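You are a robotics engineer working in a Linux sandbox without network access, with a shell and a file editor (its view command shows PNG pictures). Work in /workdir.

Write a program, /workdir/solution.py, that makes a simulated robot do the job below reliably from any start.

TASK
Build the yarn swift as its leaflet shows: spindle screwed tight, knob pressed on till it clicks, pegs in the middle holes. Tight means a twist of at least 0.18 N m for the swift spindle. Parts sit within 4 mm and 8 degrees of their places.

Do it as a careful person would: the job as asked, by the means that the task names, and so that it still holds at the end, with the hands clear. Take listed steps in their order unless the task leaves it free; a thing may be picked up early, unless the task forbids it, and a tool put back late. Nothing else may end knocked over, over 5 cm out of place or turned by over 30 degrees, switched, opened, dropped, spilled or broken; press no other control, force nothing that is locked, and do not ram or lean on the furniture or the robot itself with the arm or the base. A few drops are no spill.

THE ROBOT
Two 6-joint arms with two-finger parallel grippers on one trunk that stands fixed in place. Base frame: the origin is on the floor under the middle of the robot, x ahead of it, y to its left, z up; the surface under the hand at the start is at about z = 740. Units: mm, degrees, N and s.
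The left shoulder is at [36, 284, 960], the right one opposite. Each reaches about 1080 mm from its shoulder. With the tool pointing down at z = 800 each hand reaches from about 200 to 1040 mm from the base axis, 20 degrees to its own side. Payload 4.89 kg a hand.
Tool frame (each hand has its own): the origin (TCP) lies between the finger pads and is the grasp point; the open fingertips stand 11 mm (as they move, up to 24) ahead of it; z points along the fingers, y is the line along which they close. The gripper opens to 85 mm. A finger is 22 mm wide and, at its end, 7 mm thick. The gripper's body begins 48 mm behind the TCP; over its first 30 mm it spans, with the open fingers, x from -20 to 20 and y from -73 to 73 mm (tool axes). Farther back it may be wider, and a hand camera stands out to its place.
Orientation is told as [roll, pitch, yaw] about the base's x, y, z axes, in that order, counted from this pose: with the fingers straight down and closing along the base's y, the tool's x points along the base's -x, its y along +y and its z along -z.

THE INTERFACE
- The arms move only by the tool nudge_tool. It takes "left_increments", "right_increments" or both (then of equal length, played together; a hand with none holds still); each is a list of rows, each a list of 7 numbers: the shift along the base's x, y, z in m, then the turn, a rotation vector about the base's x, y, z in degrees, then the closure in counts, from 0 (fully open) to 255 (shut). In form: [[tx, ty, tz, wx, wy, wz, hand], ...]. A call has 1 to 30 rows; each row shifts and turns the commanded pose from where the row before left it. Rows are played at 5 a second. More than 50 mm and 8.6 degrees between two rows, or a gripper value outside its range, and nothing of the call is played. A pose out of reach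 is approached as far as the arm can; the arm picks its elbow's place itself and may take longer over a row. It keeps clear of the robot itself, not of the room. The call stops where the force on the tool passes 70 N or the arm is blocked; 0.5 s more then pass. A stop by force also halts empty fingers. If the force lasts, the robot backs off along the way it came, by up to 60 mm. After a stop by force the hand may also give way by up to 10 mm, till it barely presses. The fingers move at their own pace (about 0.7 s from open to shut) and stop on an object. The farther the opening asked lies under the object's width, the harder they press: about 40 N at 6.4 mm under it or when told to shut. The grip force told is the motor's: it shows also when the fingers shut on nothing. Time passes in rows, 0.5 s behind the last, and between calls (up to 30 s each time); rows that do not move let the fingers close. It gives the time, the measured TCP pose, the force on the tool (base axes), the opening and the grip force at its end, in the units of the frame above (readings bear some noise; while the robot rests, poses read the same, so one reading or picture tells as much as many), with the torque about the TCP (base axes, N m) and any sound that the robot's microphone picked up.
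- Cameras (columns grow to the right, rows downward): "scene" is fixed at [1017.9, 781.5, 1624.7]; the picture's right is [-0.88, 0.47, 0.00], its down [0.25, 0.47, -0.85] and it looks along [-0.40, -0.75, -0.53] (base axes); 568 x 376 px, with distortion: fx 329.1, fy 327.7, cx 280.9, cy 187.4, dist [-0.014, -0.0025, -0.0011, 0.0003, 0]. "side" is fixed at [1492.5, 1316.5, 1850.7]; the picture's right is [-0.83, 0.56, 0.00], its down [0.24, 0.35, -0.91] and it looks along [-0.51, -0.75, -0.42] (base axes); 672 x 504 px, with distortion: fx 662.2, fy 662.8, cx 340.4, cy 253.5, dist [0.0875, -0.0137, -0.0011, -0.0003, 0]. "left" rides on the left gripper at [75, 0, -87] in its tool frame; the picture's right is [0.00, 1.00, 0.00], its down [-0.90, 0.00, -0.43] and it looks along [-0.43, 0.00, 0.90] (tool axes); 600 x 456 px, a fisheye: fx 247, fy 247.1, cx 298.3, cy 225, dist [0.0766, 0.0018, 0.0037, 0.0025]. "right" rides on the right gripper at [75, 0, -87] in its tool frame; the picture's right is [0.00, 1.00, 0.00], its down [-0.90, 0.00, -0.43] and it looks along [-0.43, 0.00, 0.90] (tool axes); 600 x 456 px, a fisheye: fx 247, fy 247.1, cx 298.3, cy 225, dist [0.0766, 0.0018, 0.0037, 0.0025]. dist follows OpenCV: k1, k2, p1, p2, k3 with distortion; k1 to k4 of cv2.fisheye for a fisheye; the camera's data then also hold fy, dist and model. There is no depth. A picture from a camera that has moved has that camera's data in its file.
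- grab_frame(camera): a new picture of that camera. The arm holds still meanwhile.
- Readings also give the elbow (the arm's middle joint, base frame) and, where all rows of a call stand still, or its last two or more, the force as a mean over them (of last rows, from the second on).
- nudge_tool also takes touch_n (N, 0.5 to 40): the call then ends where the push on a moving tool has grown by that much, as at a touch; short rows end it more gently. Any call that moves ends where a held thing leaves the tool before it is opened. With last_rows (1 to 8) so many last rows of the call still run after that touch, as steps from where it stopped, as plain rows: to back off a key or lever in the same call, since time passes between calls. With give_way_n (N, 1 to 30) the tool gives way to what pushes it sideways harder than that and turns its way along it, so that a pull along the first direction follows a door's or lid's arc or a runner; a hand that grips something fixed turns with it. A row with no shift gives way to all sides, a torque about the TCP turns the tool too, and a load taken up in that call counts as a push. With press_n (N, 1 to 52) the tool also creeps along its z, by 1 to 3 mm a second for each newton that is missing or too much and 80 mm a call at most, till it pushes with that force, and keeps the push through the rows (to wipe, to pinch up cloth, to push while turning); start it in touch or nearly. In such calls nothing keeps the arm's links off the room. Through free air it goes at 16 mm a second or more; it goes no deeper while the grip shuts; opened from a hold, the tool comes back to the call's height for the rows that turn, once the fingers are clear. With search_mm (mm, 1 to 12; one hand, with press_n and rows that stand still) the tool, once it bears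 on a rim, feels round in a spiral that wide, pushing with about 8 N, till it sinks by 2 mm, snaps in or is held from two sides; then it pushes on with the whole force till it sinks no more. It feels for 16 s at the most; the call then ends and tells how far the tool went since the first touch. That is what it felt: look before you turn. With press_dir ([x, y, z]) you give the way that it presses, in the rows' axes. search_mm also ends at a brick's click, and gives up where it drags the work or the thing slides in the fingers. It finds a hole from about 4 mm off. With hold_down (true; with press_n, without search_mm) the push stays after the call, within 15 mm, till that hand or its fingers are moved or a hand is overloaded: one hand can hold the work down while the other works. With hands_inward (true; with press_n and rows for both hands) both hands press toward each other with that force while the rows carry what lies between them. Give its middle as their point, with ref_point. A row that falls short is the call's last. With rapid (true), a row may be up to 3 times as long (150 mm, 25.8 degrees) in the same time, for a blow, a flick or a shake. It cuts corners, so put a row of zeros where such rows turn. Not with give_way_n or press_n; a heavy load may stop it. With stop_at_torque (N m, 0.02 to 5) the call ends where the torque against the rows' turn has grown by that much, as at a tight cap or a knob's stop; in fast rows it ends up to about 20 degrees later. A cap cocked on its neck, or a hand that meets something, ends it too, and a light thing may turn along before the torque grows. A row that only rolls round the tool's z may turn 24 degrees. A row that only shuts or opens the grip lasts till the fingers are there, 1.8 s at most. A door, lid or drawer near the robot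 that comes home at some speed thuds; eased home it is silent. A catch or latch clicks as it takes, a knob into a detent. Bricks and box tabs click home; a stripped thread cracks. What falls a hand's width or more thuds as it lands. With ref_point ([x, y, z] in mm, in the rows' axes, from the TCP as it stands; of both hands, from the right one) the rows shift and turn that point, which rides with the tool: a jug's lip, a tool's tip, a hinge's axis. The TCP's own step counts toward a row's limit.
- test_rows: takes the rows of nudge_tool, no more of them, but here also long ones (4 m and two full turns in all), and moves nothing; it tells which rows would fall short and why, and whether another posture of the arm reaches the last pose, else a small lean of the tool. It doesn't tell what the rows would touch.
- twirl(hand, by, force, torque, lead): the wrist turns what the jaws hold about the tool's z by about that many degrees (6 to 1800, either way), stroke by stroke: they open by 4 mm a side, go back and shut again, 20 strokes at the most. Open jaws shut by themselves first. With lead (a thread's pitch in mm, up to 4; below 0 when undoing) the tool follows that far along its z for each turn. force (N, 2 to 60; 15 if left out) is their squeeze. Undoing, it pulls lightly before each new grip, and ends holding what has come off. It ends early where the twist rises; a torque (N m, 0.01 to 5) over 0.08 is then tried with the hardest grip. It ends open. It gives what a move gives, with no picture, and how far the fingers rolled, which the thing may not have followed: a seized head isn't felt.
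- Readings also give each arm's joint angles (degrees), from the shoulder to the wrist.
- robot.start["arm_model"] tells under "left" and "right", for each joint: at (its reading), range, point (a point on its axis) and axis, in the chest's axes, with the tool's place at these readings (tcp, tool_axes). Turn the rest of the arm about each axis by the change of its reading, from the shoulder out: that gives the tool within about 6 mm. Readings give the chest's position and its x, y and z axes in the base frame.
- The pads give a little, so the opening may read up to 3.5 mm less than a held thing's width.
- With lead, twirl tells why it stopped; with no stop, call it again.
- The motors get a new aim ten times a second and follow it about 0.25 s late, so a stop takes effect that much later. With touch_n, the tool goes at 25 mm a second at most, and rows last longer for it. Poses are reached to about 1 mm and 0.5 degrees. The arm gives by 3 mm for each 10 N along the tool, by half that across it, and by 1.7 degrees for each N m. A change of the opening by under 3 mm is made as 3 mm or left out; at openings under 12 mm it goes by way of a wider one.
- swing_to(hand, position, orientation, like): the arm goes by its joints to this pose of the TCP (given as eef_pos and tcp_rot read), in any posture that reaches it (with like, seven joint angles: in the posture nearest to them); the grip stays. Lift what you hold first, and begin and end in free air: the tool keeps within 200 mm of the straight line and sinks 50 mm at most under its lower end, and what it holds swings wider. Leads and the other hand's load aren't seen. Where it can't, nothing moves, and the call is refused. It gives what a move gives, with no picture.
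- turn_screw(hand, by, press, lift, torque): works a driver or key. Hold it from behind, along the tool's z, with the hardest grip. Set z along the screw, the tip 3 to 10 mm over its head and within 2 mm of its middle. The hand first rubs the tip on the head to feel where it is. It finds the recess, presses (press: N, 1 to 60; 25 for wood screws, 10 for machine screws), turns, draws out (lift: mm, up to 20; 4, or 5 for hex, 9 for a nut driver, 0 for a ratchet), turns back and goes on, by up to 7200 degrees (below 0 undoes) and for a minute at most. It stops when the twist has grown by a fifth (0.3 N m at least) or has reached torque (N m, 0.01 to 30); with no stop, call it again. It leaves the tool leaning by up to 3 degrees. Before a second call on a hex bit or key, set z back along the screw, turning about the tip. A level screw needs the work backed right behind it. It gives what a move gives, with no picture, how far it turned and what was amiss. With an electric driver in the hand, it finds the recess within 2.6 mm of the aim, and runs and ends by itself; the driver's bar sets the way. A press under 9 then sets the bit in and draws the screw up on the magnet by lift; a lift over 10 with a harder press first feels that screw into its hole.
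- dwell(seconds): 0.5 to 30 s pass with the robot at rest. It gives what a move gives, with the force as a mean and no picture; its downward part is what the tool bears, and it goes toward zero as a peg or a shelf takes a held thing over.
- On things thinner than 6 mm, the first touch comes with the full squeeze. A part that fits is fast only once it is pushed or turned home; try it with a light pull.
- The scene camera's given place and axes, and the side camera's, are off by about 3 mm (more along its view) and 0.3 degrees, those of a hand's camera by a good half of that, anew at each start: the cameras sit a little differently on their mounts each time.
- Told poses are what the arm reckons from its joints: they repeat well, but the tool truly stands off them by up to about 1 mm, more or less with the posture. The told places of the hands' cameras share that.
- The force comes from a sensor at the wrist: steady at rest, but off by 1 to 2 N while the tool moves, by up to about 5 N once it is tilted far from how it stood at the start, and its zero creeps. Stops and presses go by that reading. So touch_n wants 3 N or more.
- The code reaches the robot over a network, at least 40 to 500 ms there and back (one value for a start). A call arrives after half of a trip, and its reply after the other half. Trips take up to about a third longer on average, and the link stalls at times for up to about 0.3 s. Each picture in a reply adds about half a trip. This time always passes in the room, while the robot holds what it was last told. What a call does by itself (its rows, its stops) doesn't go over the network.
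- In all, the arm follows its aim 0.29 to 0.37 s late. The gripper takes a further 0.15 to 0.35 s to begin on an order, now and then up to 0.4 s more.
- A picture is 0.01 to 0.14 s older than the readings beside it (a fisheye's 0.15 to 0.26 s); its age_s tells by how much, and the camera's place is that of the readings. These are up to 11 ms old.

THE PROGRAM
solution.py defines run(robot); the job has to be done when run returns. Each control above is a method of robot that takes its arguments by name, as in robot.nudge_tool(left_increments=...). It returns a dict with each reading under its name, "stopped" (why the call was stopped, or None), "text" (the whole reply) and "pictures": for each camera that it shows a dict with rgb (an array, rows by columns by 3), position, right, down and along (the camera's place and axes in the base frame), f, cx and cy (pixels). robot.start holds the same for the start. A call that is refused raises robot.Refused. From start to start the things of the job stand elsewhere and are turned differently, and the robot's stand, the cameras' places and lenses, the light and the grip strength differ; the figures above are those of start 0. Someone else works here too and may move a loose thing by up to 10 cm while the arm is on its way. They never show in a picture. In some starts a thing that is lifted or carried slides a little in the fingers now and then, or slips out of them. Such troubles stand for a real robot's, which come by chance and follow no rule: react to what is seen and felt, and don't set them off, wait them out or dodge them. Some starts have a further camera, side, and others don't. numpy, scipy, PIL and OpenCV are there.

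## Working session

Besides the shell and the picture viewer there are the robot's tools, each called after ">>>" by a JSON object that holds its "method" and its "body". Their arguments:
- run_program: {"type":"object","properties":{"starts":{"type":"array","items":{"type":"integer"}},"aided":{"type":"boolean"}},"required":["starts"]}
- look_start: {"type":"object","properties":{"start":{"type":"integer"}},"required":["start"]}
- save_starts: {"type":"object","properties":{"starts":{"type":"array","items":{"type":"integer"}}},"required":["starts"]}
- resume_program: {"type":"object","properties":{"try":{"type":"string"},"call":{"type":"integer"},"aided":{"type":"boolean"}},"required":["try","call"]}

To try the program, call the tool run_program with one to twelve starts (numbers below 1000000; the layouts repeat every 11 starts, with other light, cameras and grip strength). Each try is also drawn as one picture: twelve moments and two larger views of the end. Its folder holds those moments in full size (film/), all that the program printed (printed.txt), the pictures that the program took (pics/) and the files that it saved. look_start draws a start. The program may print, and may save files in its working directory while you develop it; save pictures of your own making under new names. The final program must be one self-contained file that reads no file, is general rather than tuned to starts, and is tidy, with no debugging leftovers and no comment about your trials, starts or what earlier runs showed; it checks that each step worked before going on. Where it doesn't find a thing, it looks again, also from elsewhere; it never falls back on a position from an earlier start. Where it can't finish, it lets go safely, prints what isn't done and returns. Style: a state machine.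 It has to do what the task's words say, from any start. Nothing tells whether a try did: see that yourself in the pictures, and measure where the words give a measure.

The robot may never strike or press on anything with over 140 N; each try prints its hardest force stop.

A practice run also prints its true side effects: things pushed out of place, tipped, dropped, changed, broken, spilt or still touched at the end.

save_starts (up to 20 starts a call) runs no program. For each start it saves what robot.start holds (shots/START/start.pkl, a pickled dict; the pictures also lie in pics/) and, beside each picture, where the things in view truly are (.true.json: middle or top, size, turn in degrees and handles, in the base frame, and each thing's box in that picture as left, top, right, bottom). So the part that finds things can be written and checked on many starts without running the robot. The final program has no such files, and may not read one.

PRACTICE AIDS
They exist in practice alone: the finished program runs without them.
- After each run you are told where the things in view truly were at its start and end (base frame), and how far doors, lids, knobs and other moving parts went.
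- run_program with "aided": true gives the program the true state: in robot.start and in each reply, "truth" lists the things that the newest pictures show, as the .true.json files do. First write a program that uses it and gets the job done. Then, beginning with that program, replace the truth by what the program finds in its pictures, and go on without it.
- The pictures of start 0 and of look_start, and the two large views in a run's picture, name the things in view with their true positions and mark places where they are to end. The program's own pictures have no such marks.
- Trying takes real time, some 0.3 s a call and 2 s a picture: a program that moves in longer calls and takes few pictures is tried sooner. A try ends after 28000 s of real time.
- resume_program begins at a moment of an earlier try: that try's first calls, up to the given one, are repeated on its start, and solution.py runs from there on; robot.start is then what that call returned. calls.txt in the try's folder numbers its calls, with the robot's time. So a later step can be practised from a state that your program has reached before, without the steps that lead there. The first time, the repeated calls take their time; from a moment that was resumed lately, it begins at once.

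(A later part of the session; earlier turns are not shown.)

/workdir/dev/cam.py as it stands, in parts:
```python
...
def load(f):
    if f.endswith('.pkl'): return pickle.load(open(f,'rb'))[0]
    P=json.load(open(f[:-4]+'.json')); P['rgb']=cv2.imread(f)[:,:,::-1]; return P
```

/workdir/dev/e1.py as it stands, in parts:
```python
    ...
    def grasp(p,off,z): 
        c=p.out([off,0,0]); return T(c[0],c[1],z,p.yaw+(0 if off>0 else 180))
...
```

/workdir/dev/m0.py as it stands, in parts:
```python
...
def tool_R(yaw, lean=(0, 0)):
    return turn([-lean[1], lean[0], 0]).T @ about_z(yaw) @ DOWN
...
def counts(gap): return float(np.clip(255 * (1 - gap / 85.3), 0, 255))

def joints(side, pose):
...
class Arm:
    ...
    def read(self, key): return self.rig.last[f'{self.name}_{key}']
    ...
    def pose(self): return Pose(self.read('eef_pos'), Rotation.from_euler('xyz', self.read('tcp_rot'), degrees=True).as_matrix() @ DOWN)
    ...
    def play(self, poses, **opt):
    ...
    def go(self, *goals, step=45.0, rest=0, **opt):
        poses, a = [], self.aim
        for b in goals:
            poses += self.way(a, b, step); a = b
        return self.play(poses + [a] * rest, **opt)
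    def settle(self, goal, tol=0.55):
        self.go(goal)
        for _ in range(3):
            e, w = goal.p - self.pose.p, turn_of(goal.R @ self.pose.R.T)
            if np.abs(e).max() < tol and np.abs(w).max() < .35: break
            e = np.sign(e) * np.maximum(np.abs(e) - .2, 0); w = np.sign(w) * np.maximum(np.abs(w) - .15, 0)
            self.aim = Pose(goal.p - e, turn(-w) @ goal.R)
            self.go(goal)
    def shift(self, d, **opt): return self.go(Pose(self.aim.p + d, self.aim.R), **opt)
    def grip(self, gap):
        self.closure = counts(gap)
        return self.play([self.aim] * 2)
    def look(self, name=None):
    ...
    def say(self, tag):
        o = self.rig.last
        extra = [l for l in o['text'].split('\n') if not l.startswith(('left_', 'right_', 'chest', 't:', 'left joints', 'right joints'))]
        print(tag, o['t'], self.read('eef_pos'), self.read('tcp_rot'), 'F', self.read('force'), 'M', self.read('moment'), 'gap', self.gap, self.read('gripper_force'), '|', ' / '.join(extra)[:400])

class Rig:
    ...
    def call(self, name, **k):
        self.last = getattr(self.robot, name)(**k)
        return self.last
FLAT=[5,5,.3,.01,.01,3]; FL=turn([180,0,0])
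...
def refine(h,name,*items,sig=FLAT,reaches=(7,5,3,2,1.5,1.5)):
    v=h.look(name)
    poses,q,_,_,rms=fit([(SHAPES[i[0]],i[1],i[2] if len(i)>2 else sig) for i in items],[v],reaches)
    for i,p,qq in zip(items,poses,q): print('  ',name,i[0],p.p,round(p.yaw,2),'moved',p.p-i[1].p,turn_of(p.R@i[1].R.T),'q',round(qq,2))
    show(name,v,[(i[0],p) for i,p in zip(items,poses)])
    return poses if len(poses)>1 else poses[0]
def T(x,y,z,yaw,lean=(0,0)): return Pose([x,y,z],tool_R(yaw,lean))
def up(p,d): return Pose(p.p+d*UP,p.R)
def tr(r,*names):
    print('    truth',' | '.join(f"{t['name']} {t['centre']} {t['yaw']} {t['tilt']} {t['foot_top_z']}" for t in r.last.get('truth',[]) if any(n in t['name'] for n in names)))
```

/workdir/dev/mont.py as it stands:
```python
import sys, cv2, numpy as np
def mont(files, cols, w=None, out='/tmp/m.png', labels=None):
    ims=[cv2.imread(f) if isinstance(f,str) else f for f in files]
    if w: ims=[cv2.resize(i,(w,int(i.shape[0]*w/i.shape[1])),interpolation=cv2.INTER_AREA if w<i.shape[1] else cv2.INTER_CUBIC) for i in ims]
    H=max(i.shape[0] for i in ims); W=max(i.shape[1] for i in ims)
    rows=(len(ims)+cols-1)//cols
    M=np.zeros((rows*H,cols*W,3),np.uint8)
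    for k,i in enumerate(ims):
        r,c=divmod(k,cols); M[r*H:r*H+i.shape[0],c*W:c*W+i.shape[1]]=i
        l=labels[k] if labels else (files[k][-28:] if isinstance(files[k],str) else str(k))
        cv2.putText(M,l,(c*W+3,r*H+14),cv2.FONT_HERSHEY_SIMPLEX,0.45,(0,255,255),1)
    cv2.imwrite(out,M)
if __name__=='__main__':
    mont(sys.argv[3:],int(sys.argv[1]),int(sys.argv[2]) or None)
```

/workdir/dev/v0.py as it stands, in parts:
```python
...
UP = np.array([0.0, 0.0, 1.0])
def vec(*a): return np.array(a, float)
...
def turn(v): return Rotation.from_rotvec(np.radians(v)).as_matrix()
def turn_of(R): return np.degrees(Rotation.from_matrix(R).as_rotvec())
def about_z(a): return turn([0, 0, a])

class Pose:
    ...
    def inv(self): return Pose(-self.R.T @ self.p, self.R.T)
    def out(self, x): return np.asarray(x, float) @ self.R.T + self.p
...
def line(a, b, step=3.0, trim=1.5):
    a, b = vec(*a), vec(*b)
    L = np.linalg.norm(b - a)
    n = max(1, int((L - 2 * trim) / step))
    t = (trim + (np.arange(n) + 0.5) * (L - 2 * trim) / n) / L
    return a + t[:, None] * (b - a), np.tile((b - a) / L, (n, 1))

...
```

```bash
cd /workdir && ls shots shots/1 shots/1/pics; python3 - <<'EOF'
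import json,glob
print(open(glob.glob('shots/1/pics/*scene*.true.json')[0]).read()[:900])
EOF
```

```text
shots:
0
1
10
11
12
14
15
16
17
18
19
2
3
4
5
6
7
8

shots/1:
pics
start.pkl

shots/1/pics:
000_left.json
000_left.png
000_left.true.json
000_right.json
000_right.png
000_right.true.json
000_scene.json
000_scene.png
000_scene.true.json
000_side.json
000_side.png
000_side.true.json
{"time_s": 0.0, "things": [{"name": "lower swift foot", "centre": [665.0, 112.0, 750.0], "size": [240.0, 32.0, 20.0], "yaw": 107.0, "tilt": 0, "foot_top_z": [740.0, 760.0], "box": [276, 238, 336, 273]}, {"name": "upper swift foot", "centre": [830.0, 85.0, 750.0], "size": [240.0, 32.0, 20.0], "yaw": 77.0, "tilt": 0, "foot_top_z": [740.0, 760.0], "box": [248, 245, 281, 299]}, {"name": "bearing washer", "centre": [753.0, 154.0, 744.0], "size": [32.0, 30.0, 8.0], "yaw": -76.0, "tilt": 0, "foot_top_z": [740.0, 748.0], "box": [288, 269, 298, 277]}, {"name": "swift arm", "centre": [946.0, 32.0, 748.0], "size": [280.0, 28.0, 16.0], "yaw": -91.0, "tilt": 0, "foot_top_z": [740.0, 756.0], "box": [205, 250, 251, 308]}, {"name": "swift arm", "centre": [1028.0, 53.0, 748.0], "size": [280.0, 28.0, 16.0], "yaw": -101.0, "tilt": 180, "foot_top_z": [740.0, 756.0], "box": [194, 261, 224, 330]}, {"name": "s
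```

>>> {"method": "save_starts", "body": {"starts": [20,31,42,24,53,64]}}

```text
start 20: the simulator could not run this start; take another
shots/31: start.pkl, pics/000_scene.true.json, pics/000_right.true.json, pics/000_left.true.json, pics/000_side.true.json
shots/42: start.pkl, pics/000_scene.true.json, pics/000_right.true.json, pics/000_left.true.json, pics/000_side.true.json
shots/24: start.pkl, pics/000_scene.true.json, pics/000_right.true.json, pics/000_left.true.json, pics/000_side.true.json
shots/53: start.pkl, pics/000_scene.true.json, pics/000_right.true.json, pics/000_left.true.json, pics/000_side.true.json
shots/64: start.pkl, pics/000_scene.true.json, pics/000_right.true.json, pics/000_left.true.json, pics/000_side.true.json
```

```bash
cd /workdir && cat > dev/lay.py <<'EOF'
import json,glob,sys,cv2,numpy as np,math
def truth(n):
    seen=[]
    for f in glob.glob(f'/workdir/shots/{n}/pics/*.true.json'):
        for t in json.load(open(f))['things']:
            if not any(s['name']==t['name'] and s['centre']==t['centre'] for s in seen): seen.append(t)
    return seen
if __name__=='__main__':
    ims=[]
    for n in [0,1,2,3,4,5,6,7,8,31,10,42]:
        im=np.full((500,480,3),255,np.uint8)
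        P=lambda x,y:(int((400-y)*.5),int((1200-x)*.5))
        for x in range(300,1200,100): cv2.line(im,P(x,400),P(x,-560),(225,225,225)); cv2.putText(im,str(x),P(x,400),0,.35,(0,0,0))
        for y in range(-500,400,100): cv2.line(im,P(200,y),P(1200,y),(225,225,225) if y else (150,150,150))
        for s in (1,-1): cv2.circle(im,P(60,420*s),int(926*.5),(0,180,0) if s>0 else (0,150,255))
        for t in truth(n):
            x,y,_=t['centre']; a=math.radians(t['yaw']); l,w,_=t['size']; u=np.array([math.cos(a),math.sin(a)]); v=np.array([-u[1],u[0]])
            col={'lower':(0,0,120),'upper':(60,60,60),'washer':(170,170,170),'arm':(60,170,220),'roller':(220,80,0),'spindle':(0,200,200),'knob':(0,0,255),'leaflet':(200,0,200),'block':(40,100,180),'peg':(0,60,100)}
            c=[v_ for k,v_ in col.items() if k in t['name']][0]
            if 'spindle' in t['name']: l,w=30,67
            pts=np.array([P(*(np.array([x,y])+i*u*l/2+j*v*w/2)) for i,j in ((1,1),(1,-1),(-1,-1),(-1,1))])
            cv2.polylines(im,[pts],True,c,2)
        cv2.putText(im,str(n),(420,30),0,.8,(0,0,0),2); ims.append(im)
    cv2.imwrite('/tmp/m.png',np.vstack([np.hstack(ims[i:i+4]) for i in (0,4,8)]))
EOF
python3 dev/lay.py
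```

```text
(no output)
```

View /tmp/m.png

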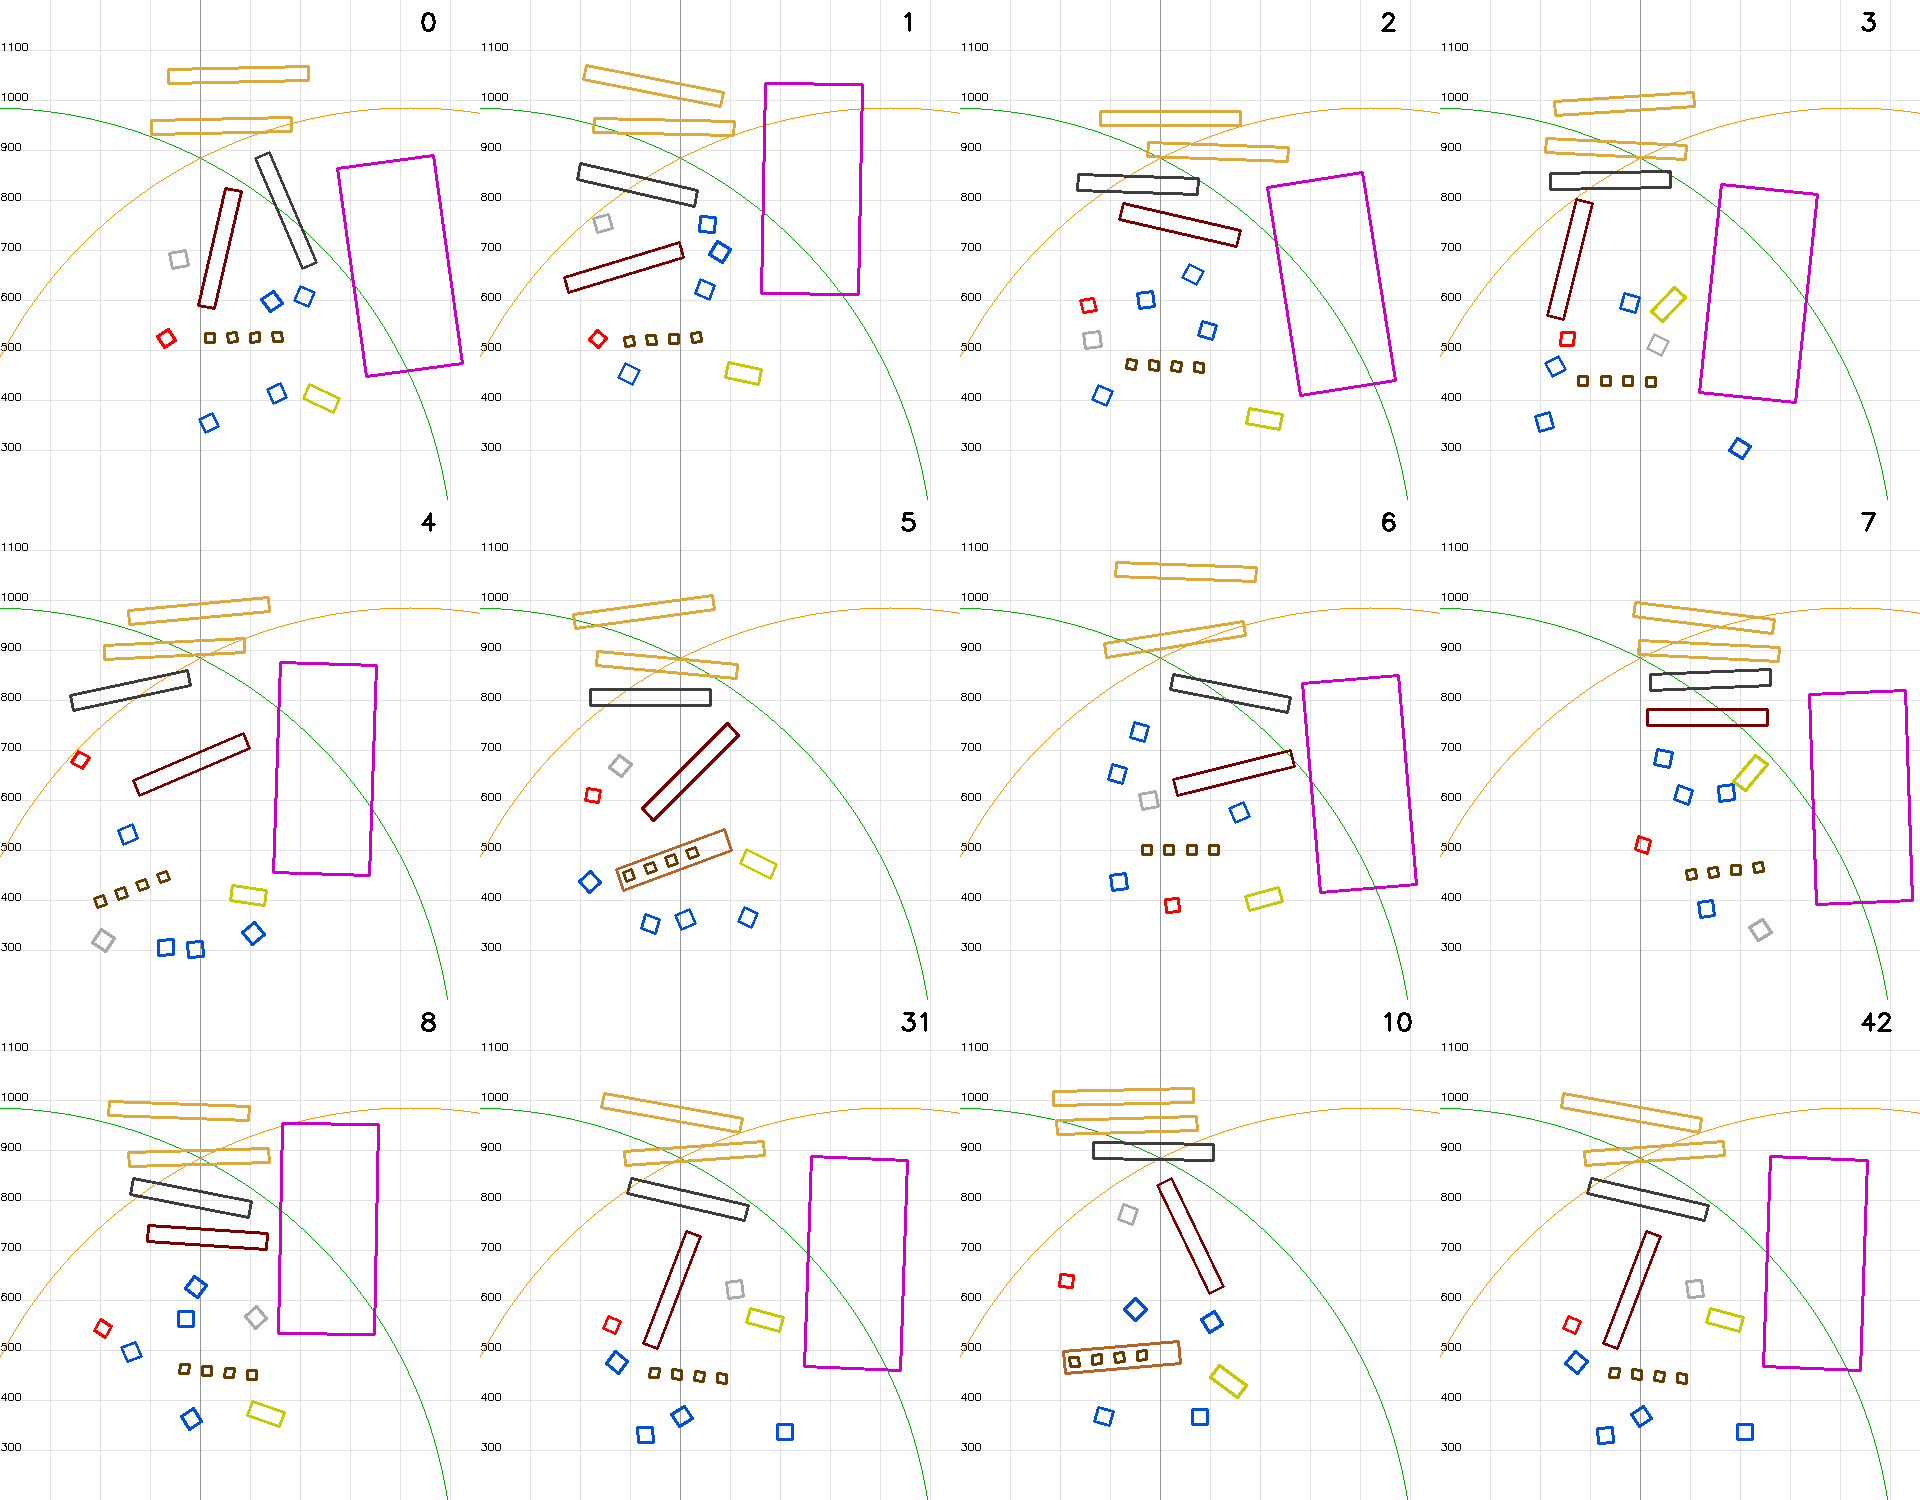

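```bash
cd /workdir && cat > dev/e4.py <<'EOF'
def truth_of(r,name,near):
    c=[t for t in r.last['truth'] if name in t['name']]
    return min(c,key=lambda t:np.linalg.norm(vec(*t['centre'][:2])-near[:2]))
def pick(r,h,kind,p,grasp,open_,tag,hover=40,sig=FLAT):
    g=grasp(p); h.closure=counts(open_)
    h.go(Pose([*h.aim.p[:2],880],h.aim.R),Pose([*g.p[:2],880],g.R),up(g,hover))
    p=refine(h,tag+'0',(kind,p,sig)); g=grasp(p)
    h.settle(up(g,hover-10)); h.go(g); h.settle(g); h.grip(0); h.say('gripped')
    p=refine(h,tag+'1',(kind,p,sig)); return h.pose.inv()@p
def insert(r,h,kind,rel,target,items,above,tag,press=10,tries=3):
    goal=lambda:target(items)@rel.inv()
    h.go(Pose([*h.aim.p[:2],goal().p[2]+above+25],h.aim.R),up(goal(),above+25)); h.settle(up(goal(),above+8))
    ps=refine(h,tag+'2',(kind,h.pose@rel,[2,2,.2,.3,.3,.5]),*items); rel=h.pose.inv()@ps[0]; items=[(i[0],p,*i[2:]) for i,p in zip(items,ps[1:])]
    h.settle(up(goal(),above)); print('err',h.pose.p-goal().p,turn_of(h.pose.R@goal().R.T))
    h.shift(UP*-(above+3),step=4,touch_n=5); h.say('down'); print('err',h.pose.p-goal().p)
    for k in range(tries):
        if h.pose.p[2]-goal().p[2]<1.5: break
        h.play([h.aim]*2,press_n=press,search_mm=3); h.say('search'); print('err',h.pose.p-goal().p)
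    return items
def run(robot):
    r=Rig(robot); h=r.left; h.mount=Pose([1.92,-.1,-1.63],turn([.01,.3,-.08])) 
    h.shift(UP*90)
    base=[('spindle',Pose([672,17,768]),[3,3,.1,.05,.05,.01]),('foot',Pose([672,17,750],about_z(119.5)),[3,3,.1,.01,.01,2]),('foot',Pose([672,17,750],about_z(29.7)@FL),[3,3,.1,.01,.01,2])]
    rel=pick(r,h,'washer',Pose([319,193,744]),lambda p:T(*p.p[:2],765.3,0),50,'w')
    base=insert(r,h,'washer',rel,lambda it:Pose([*it[0][1].p[:2],780]),base,38,'w')
    h.grip(45); h.shift(UP*60); h.look('w3'); tr(r,'washer','spindle','foot')
    def bar(off): return lambda p:T(*p.out([off,0,0])[:2],766,p.yaw+(0 if off>0 else 180))
    a=Pose([902,51,748],about_z(-87))
    rel=pick(r,h,'arm',a,bar(-35),48,'a')
    base=insert(r,h,'arm',rel,lambda it:Pose([*it[0][1].p[:2],792],about_z(it[1][1].yaw-45-180)),base,30,'a')
    h.grip(45); h.shift(UP*60); h.look('a3'); tr(r,'arm','spindle','foot')
    # rake
    a=Pose([978,2,748],about_z(-85)@FL); e=a.out([-125,0,0]); d=about_z(5)[:2,0]
    R=tool_R(5,d*35); tip=np.r_[e[:2]+d*42,749]; g=Pose(tip-R[:,2]*24.3,R); print(joints(1,g))
    h.closure=255; h.go(up(g,100),up(g,30)); h.look('r0'); h.go(g,step=5,touch_n=5); h.say('behind')
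    h.shift(np.r_[-d*110,0],step=8); h.say('raked'); h.shift(UP*40); h.look('r1'); tr(r,'arm')
EOF
cat dev/v0.py dev/m0.py dev/e4.py > solution.py
```

```text
(no output)
```

>>> {"method": "resume_program", "body": {"try": "009_start4", "call": 116, "aided": true}}

```text
start 4: the program ran to its end; ended at 526 s after 57 calls; force stops 0; side effects: none; picture: runs/013_start4/film.png
truly, at the start (base frame, mm): lower swift foot middle [671.0, 17.0, 750.0], turned 113.0 degrees; upper swift foot middle [819.0, 139.0, 750.0], turned -78.0 degrees; bearing washer middle [319.0, 193.0, 744.0], turned -125.0 degrees; swift arm middle [902.0, 51.0, 748.0], turned -87.0 degrees; swift arm middle [978.0, 2.0, 748.0], turned -85.0 degrees; swift peg middle [397.0, 199.0, 788.0], turned -159.0 degrees; yarn roller middle [531.0, 144.0, 762.0], turned -158.0 degrees; swift peg middle [413.0, 157.0, 788.0], turned -159.0 degrees; yarn roller middle [333.0, -107.0, 762.0], turned -53.0 degrees; swift peg middle [430.0, 115.0, 788.0], turned -159.0 degrees; yarn roller middle [301.0, 9.0, 762.0], turned -86.0 degrees; swift peg middle [446.0, 73.0, 788.0], turned -159.0 degrees; yarn roller middle [305.0, 68.0, 762.0], turned -178.0 degrees; swift spindle middle [409.0, -97.0, 755.0], turned -8.0 degrees; swift knob middle [680.0, 239.0, 750.0], turned -30.0 degrees; yarn swift leaflet middle [662.0, -250.0, 873.0], turned 178.0 degrees
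truly, at the end (base frame, mm): 
0.45 37.84] [-0.01  0.    0.  ]
down 462.8 [672.6, 16.3, 826.2] [-0.1, -0.1, 0.0] F [-1.2, -0.3, 0.5] M [0.02, -0.13, 0.0] gap 32.0 44.1 | stopped in row 6 (left hand): the force on the tool changed by as much as was asked; the commanded pose now lies on the row's line, as far along as the tool got
err [ 0.63 -0.45 24.64]
search 467.5 [672.2, 16.4, 801.7] [-0.1, 0.1, 0.0] F [-1.3, 0.5, 0.6] M [-0.09, -0.17, 0.0] gap 32.0 43.6 | the left tool went since the first touch: [-0.3, 0.0, -24.4] / stopped in row 2 (left hand): it sank and bears again, or is held from two sides; the commanded pose is now the measured one
err [ 0.23 -0.35  0.14]
    truth lower swift foot [672.0, 17.0, 750.0] 119.0 0 [740.0, 760.0] | upper swift foot [672.0, 17.0, 750.0] 30.0 0 [740.0, 760.0] | bearing washer [672.0, 17.0, 780.0] -125.0 0 [776.0, 784.0] | swift spindle [672.0, 17.0, 777.0] -1.0 0 [744.0, 811.0]
   a0 arm [901.69  50.18 747.6 ] -87.35 moved [-0.31 -0.82 -0.4 ] [-0.   -0.   -0.35] q 0.83
gripped 488.0 [900.0, 85.4, 765.9] [0.1, 0.0, 92.5] F [-0.9, 0.0, -0.7] M [-0.04, -0.15, 0.0] gap 28.1 43.9 | 
   a1 arm [901.24  49.96 747.87] -87.28 moved [-0.45 -0.21  0.28] [-0.   -0.    0.07] q 0.77
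   a2 arm [672.42  16.54 829.94] -106.04 moved [ 0.36 -0.34  0.15] [-0.1   0.02  0.04] q 0.85
   a2 spindle [672.1   16.29 767.99] 0.0 moved [0. 0. 0.] [0. 0. 0.] q 0
   a2 foot [672.04  17.12 749.94] 119.05 moved [-0.59  1.32 -0.02] [ 0.  -0.  -0.1] q 0.72
   a2 foot [672.16  16.03 750.05] 30.16 moved [ 0.1  -0.14  0.06] [ 0.   -0.    0.04] q 0.79
err [ 0.48  0.04 30.45] [ 0.17  0.25 -0.1 ]
down 504.4 [682.5, 50.4, 809.6] [0.3, 0.0, 73.7] F [-1.5, -1.3, 0.2] M [0.13, -0.18, -0.01] gap 28.1 43.9 | stopped in row 9 (left hand): the force on the tool changed by as much as was asked; the commanded pose now lies on the row's line, as far along as the tool got
err [ 0.48 -0.16 -0.45]
    truth lower swift foot [672.0, 17.0, 750.0] 119.0 0 [740.0, 760.0] | upper swift foot [672.0, 17.0, 750.0] 30.0 0 [740.0, 760.0] | swift arm [673.0, 17.0, 792.0] -106.0 0 [784.0, 800.0] | swift arm [978.0, 2.0, 748.0] -85.0 180 [740.0, 756.0] | swift spindle [672.0, 17.0, 777.0] -1.0 0 [744.0, 811.0]
(array([ 11.79,  73.1 ,  42.95, 149.88,  99.53,  13.88]), 56.61229983703629)
behind 518.5 [994.0, 128.6, 768.2] [-0.2, -35.2, 5.2] F [-2.3, -0.5, 0.7] M [0.05, -0.22, 0.02] gap 0.0 35.3 | 
raked 522.4 [884.4, 118.8, 767.8] [-0.2, -35.2, 5.2] F [-2.0, -0.7, -0.3] M [0.1, -0.32, 0.02] gap 0.0 35.5 | 
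    truth
```

```bash
cd /workdir; cut -c1-400 runs/012_start4/printed.txt; d=runs/012_start4; python3 dev/mont.py 3 640 $d/w0.jpg $d/w1.jpg $d/w2.jpg $d/a0.jpg $d/a1.jpg $d/a2.jpg $(ls $d/pics/*.png | tail -3)
```

```text
cut: runs/012_start4/printed.txt: No such file or directory
ls: cannot access 'runs/012_start4/pics/*.png': No such file or directory
[ WARN:0@0.015] global loadsave.cpp:275 findDecoder imread_('runs/012_start4/w0.jpg'): can't open/read file: check file path/integrity
[ WARN:0@0.015] global loadsave.cpp:275 findDecoder imread_('runs/012_start4/w1.jpg'): can't open/read file: check file path/integrity
[ WARN:0@0.015] global loadsave.cpp:275 findDecoder imread_('runs/012_start4/w2.jpg'): can't open/read file: check file path/integrity
[ WARN:0@0.015] global loadsave.cpp:275 findDecoder imread_('runs/012_start4/a0.jpg'): can't open/read file: check file path/integrity
[ WARN:0@0.015] global loadsave.cpp:275 findDecoder imread_('runs/012_start4/a1.jpg'): can't open/read file: check file path/integrity
[ WARN:0@0.015] global loadsave.cpp:275 findDecoder imread_('runs/012_start4/a2.jpg'): can't open/read file: check file path/integrity
Traceback (most recent call last):
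  File "/workdir/dev/mont.py", line 14, in <module>
    mont(sys.argv[3:],int(sys.argv[1]),int(sys.argv[2]) or None)
    ~~~~^^^^^^^^^^^^^^^^^^^^^^^^^^^^^^^^^^^^^^^^^^^^^^^^^^^^^^^^
  File "/workdir/dev/mont.py", line 4, in mont
    if w: ims=[cv2.resize(i,(w,int(i.shape[0]*w/i.shape[1])),interpolation=cv2.INTER_AREA if w<i.shape[1] else cv2.INTER_CUBIC) for i in ims]
                                   ^^^^^^^
AttributeError: 'NoneType' object has no attribute 'shape'
```

View /tmp/m.png

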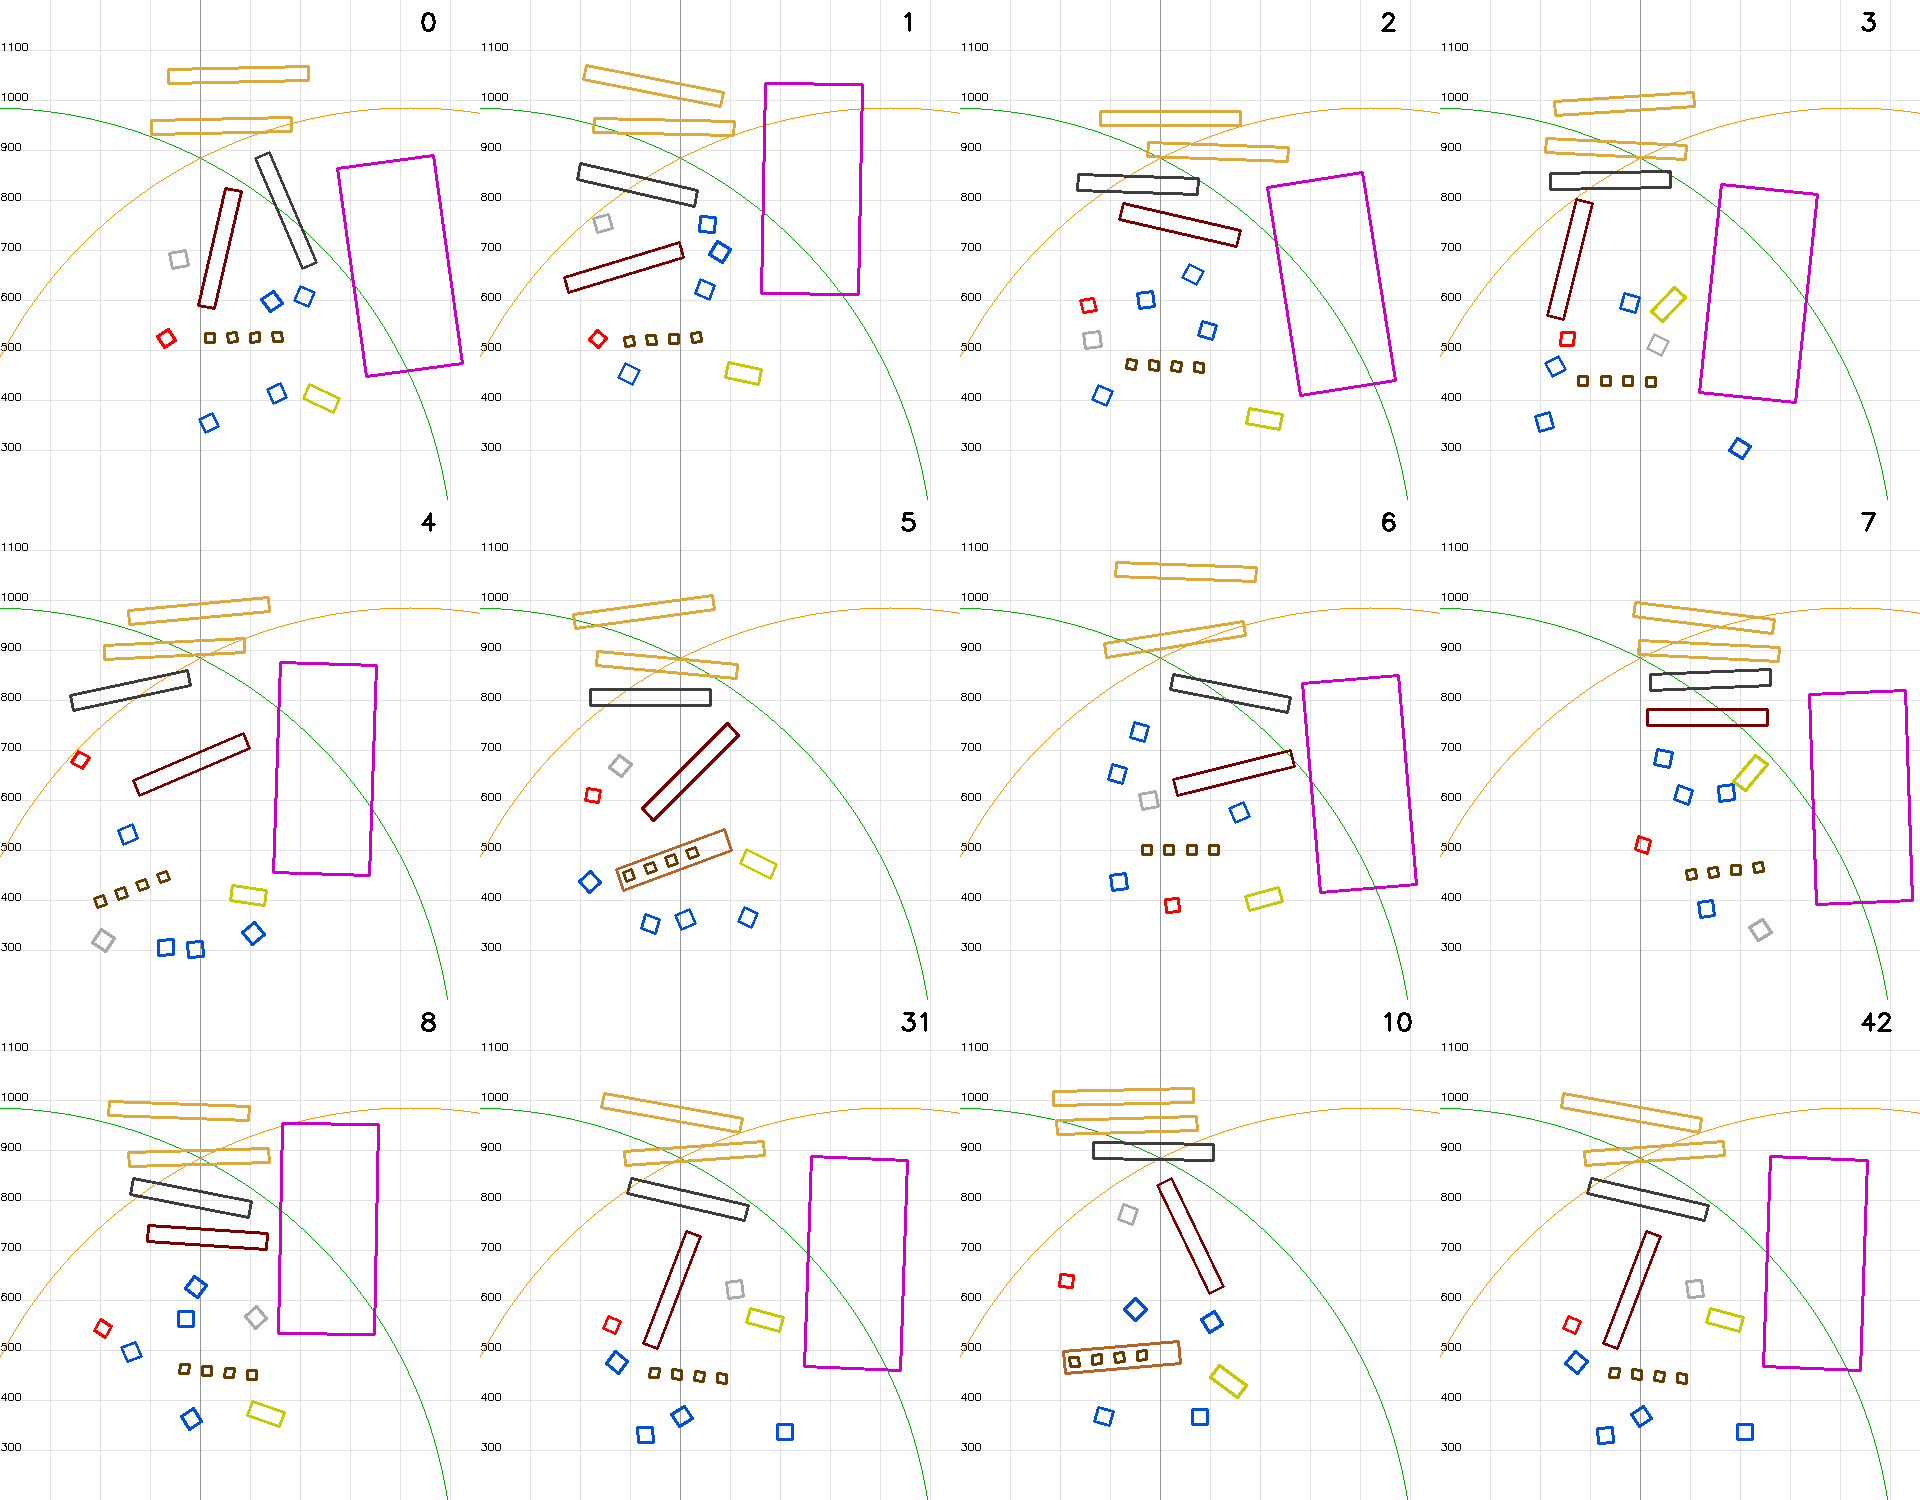

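```bash
cd /workdir && d=runs/013_start4; cut -c1-400 $d/printed.txt | head -12;  python3 dev/mont.py 3 640 $d/w0.jpg $d/w1.jpg $d/w2.jpg $d/a0.jpg $d/a1.jpg $d/a2.jpg $(ls $d/pics/*.png | tail -3); tail -2 $d/calls.txt
```

```text
   w0 washer [319.22 192.76 743.99] 0.0 moved [ 0.22 -0.24 -0.01] [ 0. -0.  0.] q 0.77
gripped 447.3 [319.0, 193.3, 765.6] [-0.1, -0.2, 0.0] F [-0.5, -0.5, -0.6] M [0.07, -0.07, -0.01] gap 32.0 44.0 | 
   w1 washer [319.32 192.84 743.92] 0.0 moved [ 0.1   0.08 -0.07] [ 0. -0.  0.] q 0.7
   w2 washer [672.33  17.14 826.04] 0.0 moved [-0.19 -0.   -0.08] [-0.01  0.    0.  ] q 0.66
   w2 spindle [672.1   16.29 767.99] 0.0 moved [ 0.1  -0.71 -0.01] [-0.  0.  0.] q 0.87
   w2 foot [672.63  15.8  749.96] 119.15 moved [ 0.63 -1.2  -0.04] [ 0.    0.   -0.35] q 0.85
   w2 foot [672.06  16.17 750.  ] 30.11 moved [ 0.06 -0.83 -0.  ] [-0.   -0.    0.41] q 0.75
err [ 0.03 -0.45 37.84] [-0.01  0.    0.  ]
down 462.8 [672.6, 16.3, 826.2] [-0.1, -0.1, 0.0] F [-1.2, -0.3, 0.5] M [0.02, -0.13, 0.0] gap 32.0 44.1 | stopped in row 6 (left hand): the force on the tool changed by as much as was asked; the commanded pose now lies on the row's line, as far along as the tool got
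err [ 0.63 -0.45 24.64]
search 467.5 [672.2, 16.4, 801.7] [-0.1, 0.1, 0.0] F [-1.3, 0.5, 0.6] M [-0.09, -0.17, 0.0] gap 32.0 43.6 | the left tool went since the first touch: [-0.3, 0.0, -24.4] / stopped in row 2 (left hand): it sank and bears again, or is held from two sides; the commanded pose is now the measured one
err [ 0.23 -0.35  0.14]
172 525.0 s nudge_tool
173 525.4 s grab_frame
```

View /tmp/m.png

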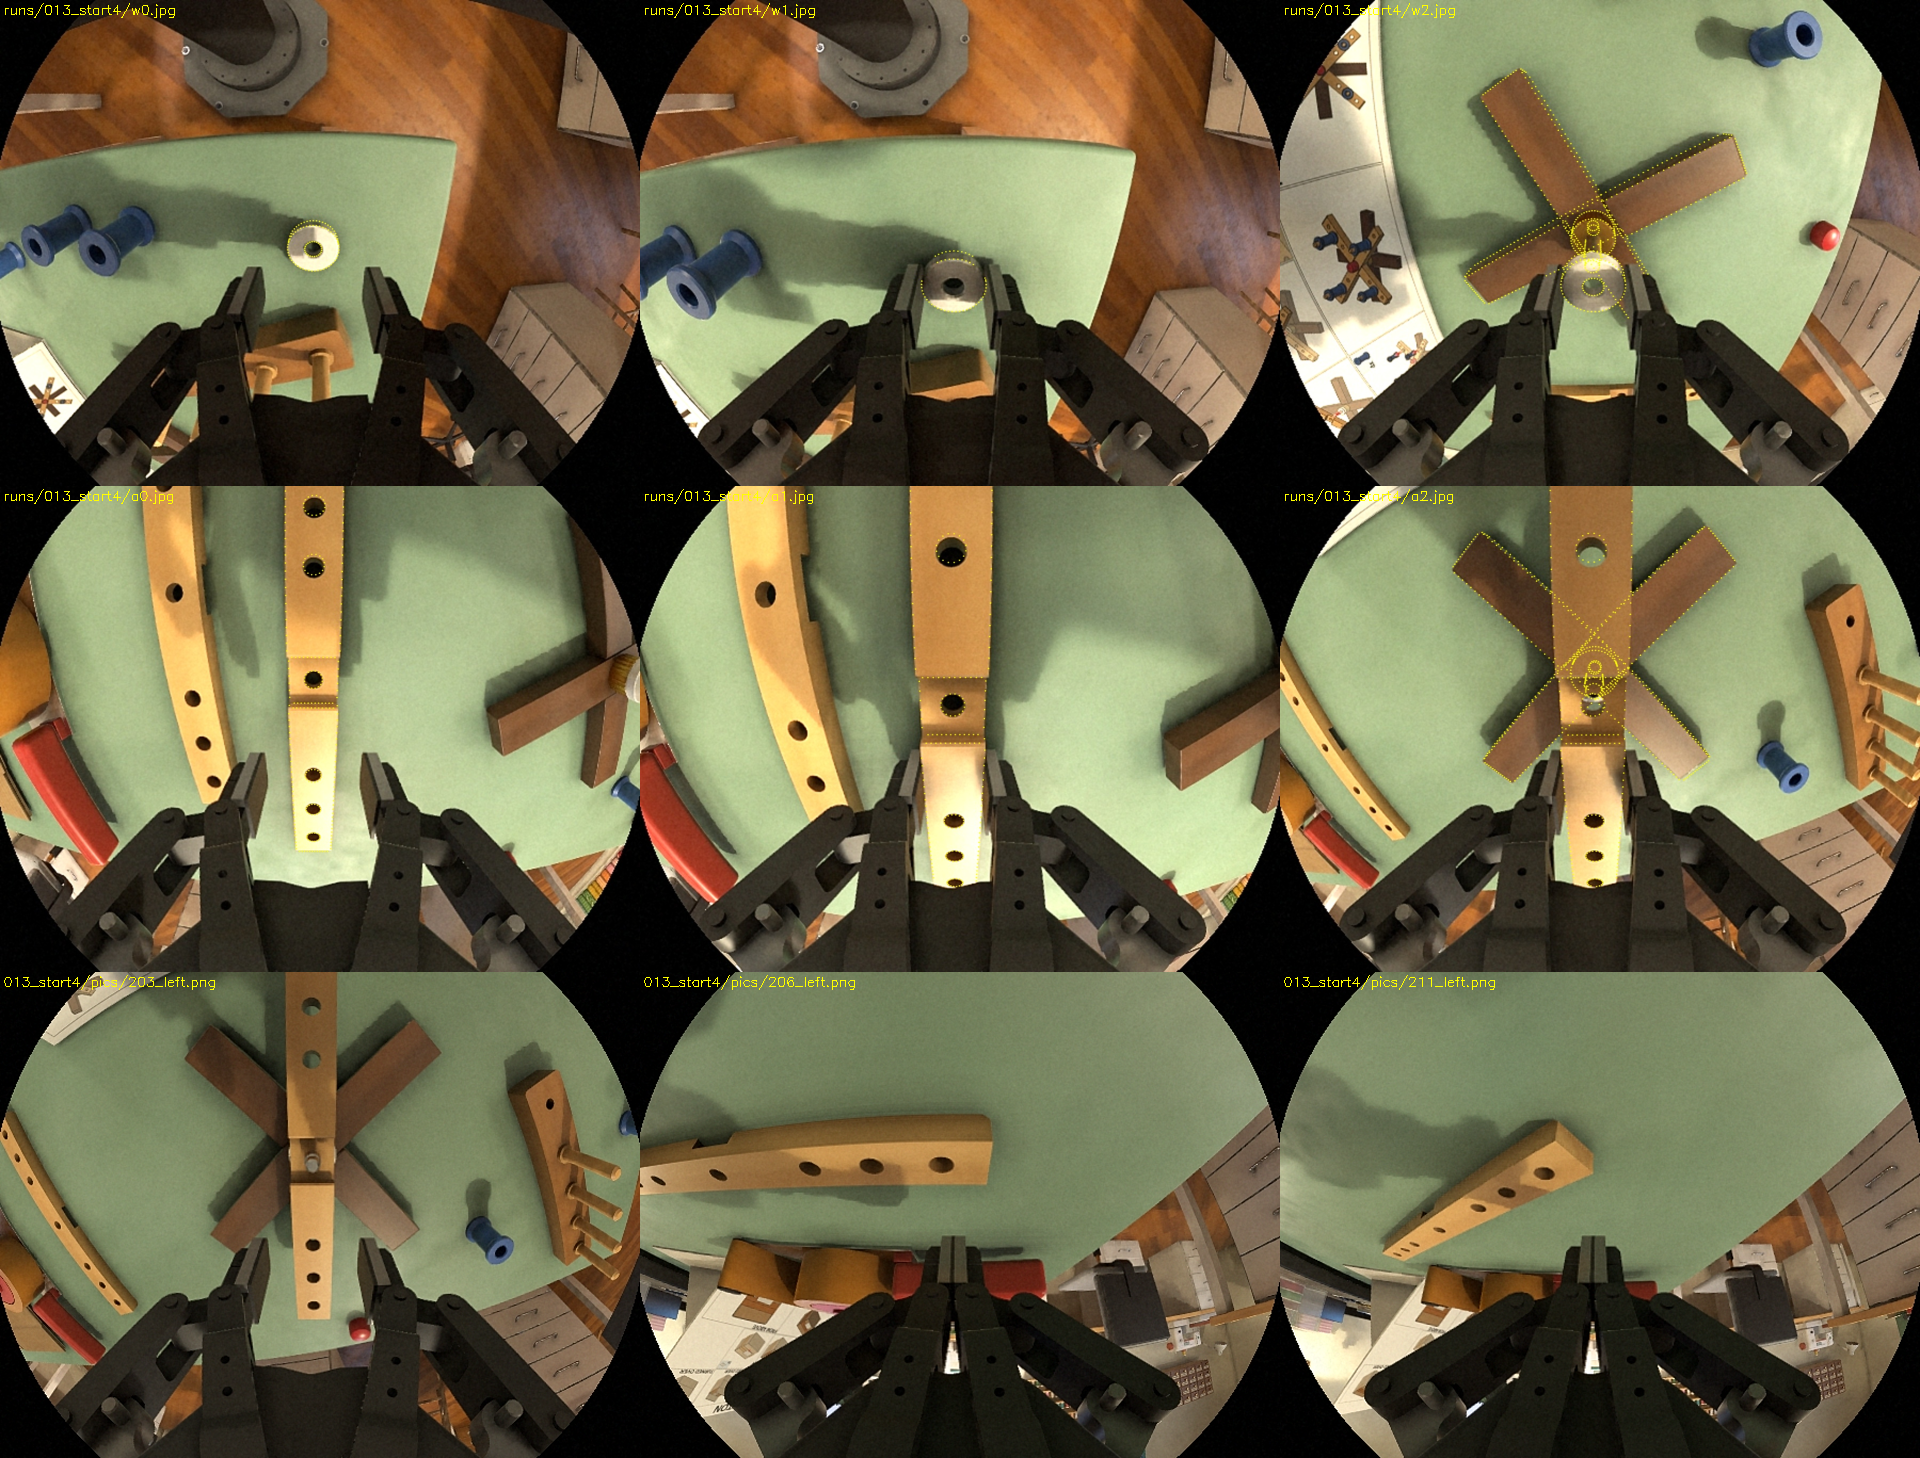

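```bash
cd /workdir && python3 - <<'EOF'
s=open('dev/e4.py').read()
s=s[:s.index('def run(')]+'''
def run(robot):
    r=Rig(robot); h=r.left; h.mount=Pose([1.92,-.1,-1.63],turn([.01,.3,-.08])) 
    h.closure=counts(48); h.go(up(h.aim,60),T(880,100,880,120)); h.look('b'); h.play([h.aim]); tr(r,'arm')
    t=truth_of(r,'arm',vec(930,0)); a=Pose(t['centre'],about_z(t['yaw'])@FL)
    base=[('foot',Pose([672,16.5,750],about_z(119.3)),[3,3,.1,.01,.01,2]),('foot',Pose([672,16.5,750],about_z(30)@FL),[3,3,.1,.01,.01,2]),('arm',Pose([672.3,16.5,792],about_z(-106)),[3,3,.1,.3,.3,3])]
    def bar(off): return lambda p:T(*p.out([off,0,0])[:2],766,p.yaw+(0 if off>0 else 180))
    rel=pick(r,h,'arm',a,bar(-110),48,'c')
    h.shift(UP*12); h.say('lifted'); a=refine(h,'c2',('arm',h.pose@rel,[2,2,2,2,2,2])); r.call('dwell',seconds=3); a=refine(h,'c3',('arm',h.pose@rel,[2,2,2,2,2,2]))
    goal=Pose([870,40,748],about_z(-80)@FL); h.go(up(goal@rel.inv(),12)); h.shift(UP*-14,step=3,touch_n=4); h.say('laid'); a=h.pose@rel; a=Pose([*a.p[:2],748],about_z(a.yaw)@FL); h.grip(48)
    rel=pick(r,h,'arm',a,bar(-35),48,'d')
    base=insert(r,h,'arm',rel,lambda it:Pose([*it[2][1].p[:2],792],about_z(it[2][1].yaw+90)@FL),base,30,'d')
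    h.grip(45); h.shift(UP*60); h.look('d3'); h.play([h.aim]); tr(r,'arm','spindle','foot')
    base.append(('arm',Pose(base[2][1].p,about_z(base[2][1].yaw+90)@FL),[3,3,.1,.3,.3,3]))
    rel=pick(r,h,'knob',Pose([680,239,750]),lambda p:T(*p.p[:2],768,30),48,'k')
    base=insert(r,h,'knob',rel,lambda it:Pose([*it[2][1].p[:2],810.5]),base,16,'k',tries=0)
    h.play([h.aim]*2,press_n=10,search_mm=3); h.say('search'); print((h.pose@rel).p); tr(r,'knob')
    for p in (15,22,30,38,46):
        o=h.play([h.aim]*6,press_n=p); h.say(f'press{p}'); print((h.pose@rel).p); tr(r,'knob')
        if 'click' in o['text']: break
    h.grip(45); h.shift(UP*60); h.look('k3'); h.play([h.aim]); tr(r,'arm','knob','foot')
    rel=pick(r,h,'peg',Pose([446,73,766]),lambda p:T(*p.p[:2],826,110),30,'p')
    h.shift(UP*25,step=3); h.say('pulled')
    base=insert(r,h,'peg',rel,lambda it:Pose([*it[2][1].out([-92,0,0])[:2],800]),base,20,'p')
    h.grip(30); h.shift(UP*60); h.look('p3'); h.play([h.aim]); tr(r,'arm','peg','foot')
'''
s=s.replace("880],h.aim.R),Pose([*g.p[:2],880]","900],h.aim.R),Pose([*g.p[:2],900]")
open('dev/e4.py','w').write(s)
EOF
cat dev/v0.py dev/m0.py dev/e4.py > solution.py
```

```text
(no output)
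```

>>> {"method": "resume_program", "body": {"try": "013_start4", "call": 172, "aided": true}}

```text
start 4: the program crashed; ended at 534 s after 4 calls; force stops 0; side effects: none; picture: runs/014_start4/film.png
truly, at the start (base frame, mm): lower swift foot middle [671.0, 17.0, 750.0], turned 113.0 degrees; upper swift foot middle [819.0, 139.0, 750.0], turned -78.0 degrees; bearing washer middle [319.0, 193.0, 744.0], turned -125.0 degrees; swift arm middle [902.0, 51.0, 748.0], turned -87.0 degrees; swift arm middle [978.0, 2.0, 748.0], turned -85.0 degrees; swift peg middle [397.0, 199.0, 788.0], turned -159.0 degrees; yarn roller middle [531.0, 144.0, 762.0], turned -158.0 degrees; swift peg middle [413.0, 157.0, 788.0], turned -159.0 degrees; yarn roller middle [333.0, -107.0, 762.0], turned -53.0 degrees; swift peg middle [430.0, 115.0, 788.0], turned -159.0 degrees; yarn roller middle [301.0, 9.0, 762.0], turned -86.0 degrees; swift peg middle [446.0, 73.0, 788.0], turned -159.0 degrees; yarn roller middle [305.0, 68.0, 762.0], turned -178.0 degrees; swift spindle middle [409.0, -97.0, 755.0], turned -8.0 degrees; swift knob middle [680.0, 239.0, 750.0], turned -30.0 degrees; yarn swift leaflet middle [662.0, -250.0, 873.0], turned 178.0 degrees
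truly, at the end (base frame, mm): 
    truth 
Traceback (most recent call last):
  File "solution.py", line 353, in run
    t=truth_of(r,'arm',vec(930,0)); a=Pose(t['centre'],about_z(t['yaw'])@FL)
  File "solution.py", line 332, in truth_of
    return min(c,key=lambda t:np.linalg.norm(vec(*t['centre'][:2])-near[:2]))
ValueError: min() iterable argument is empty
```

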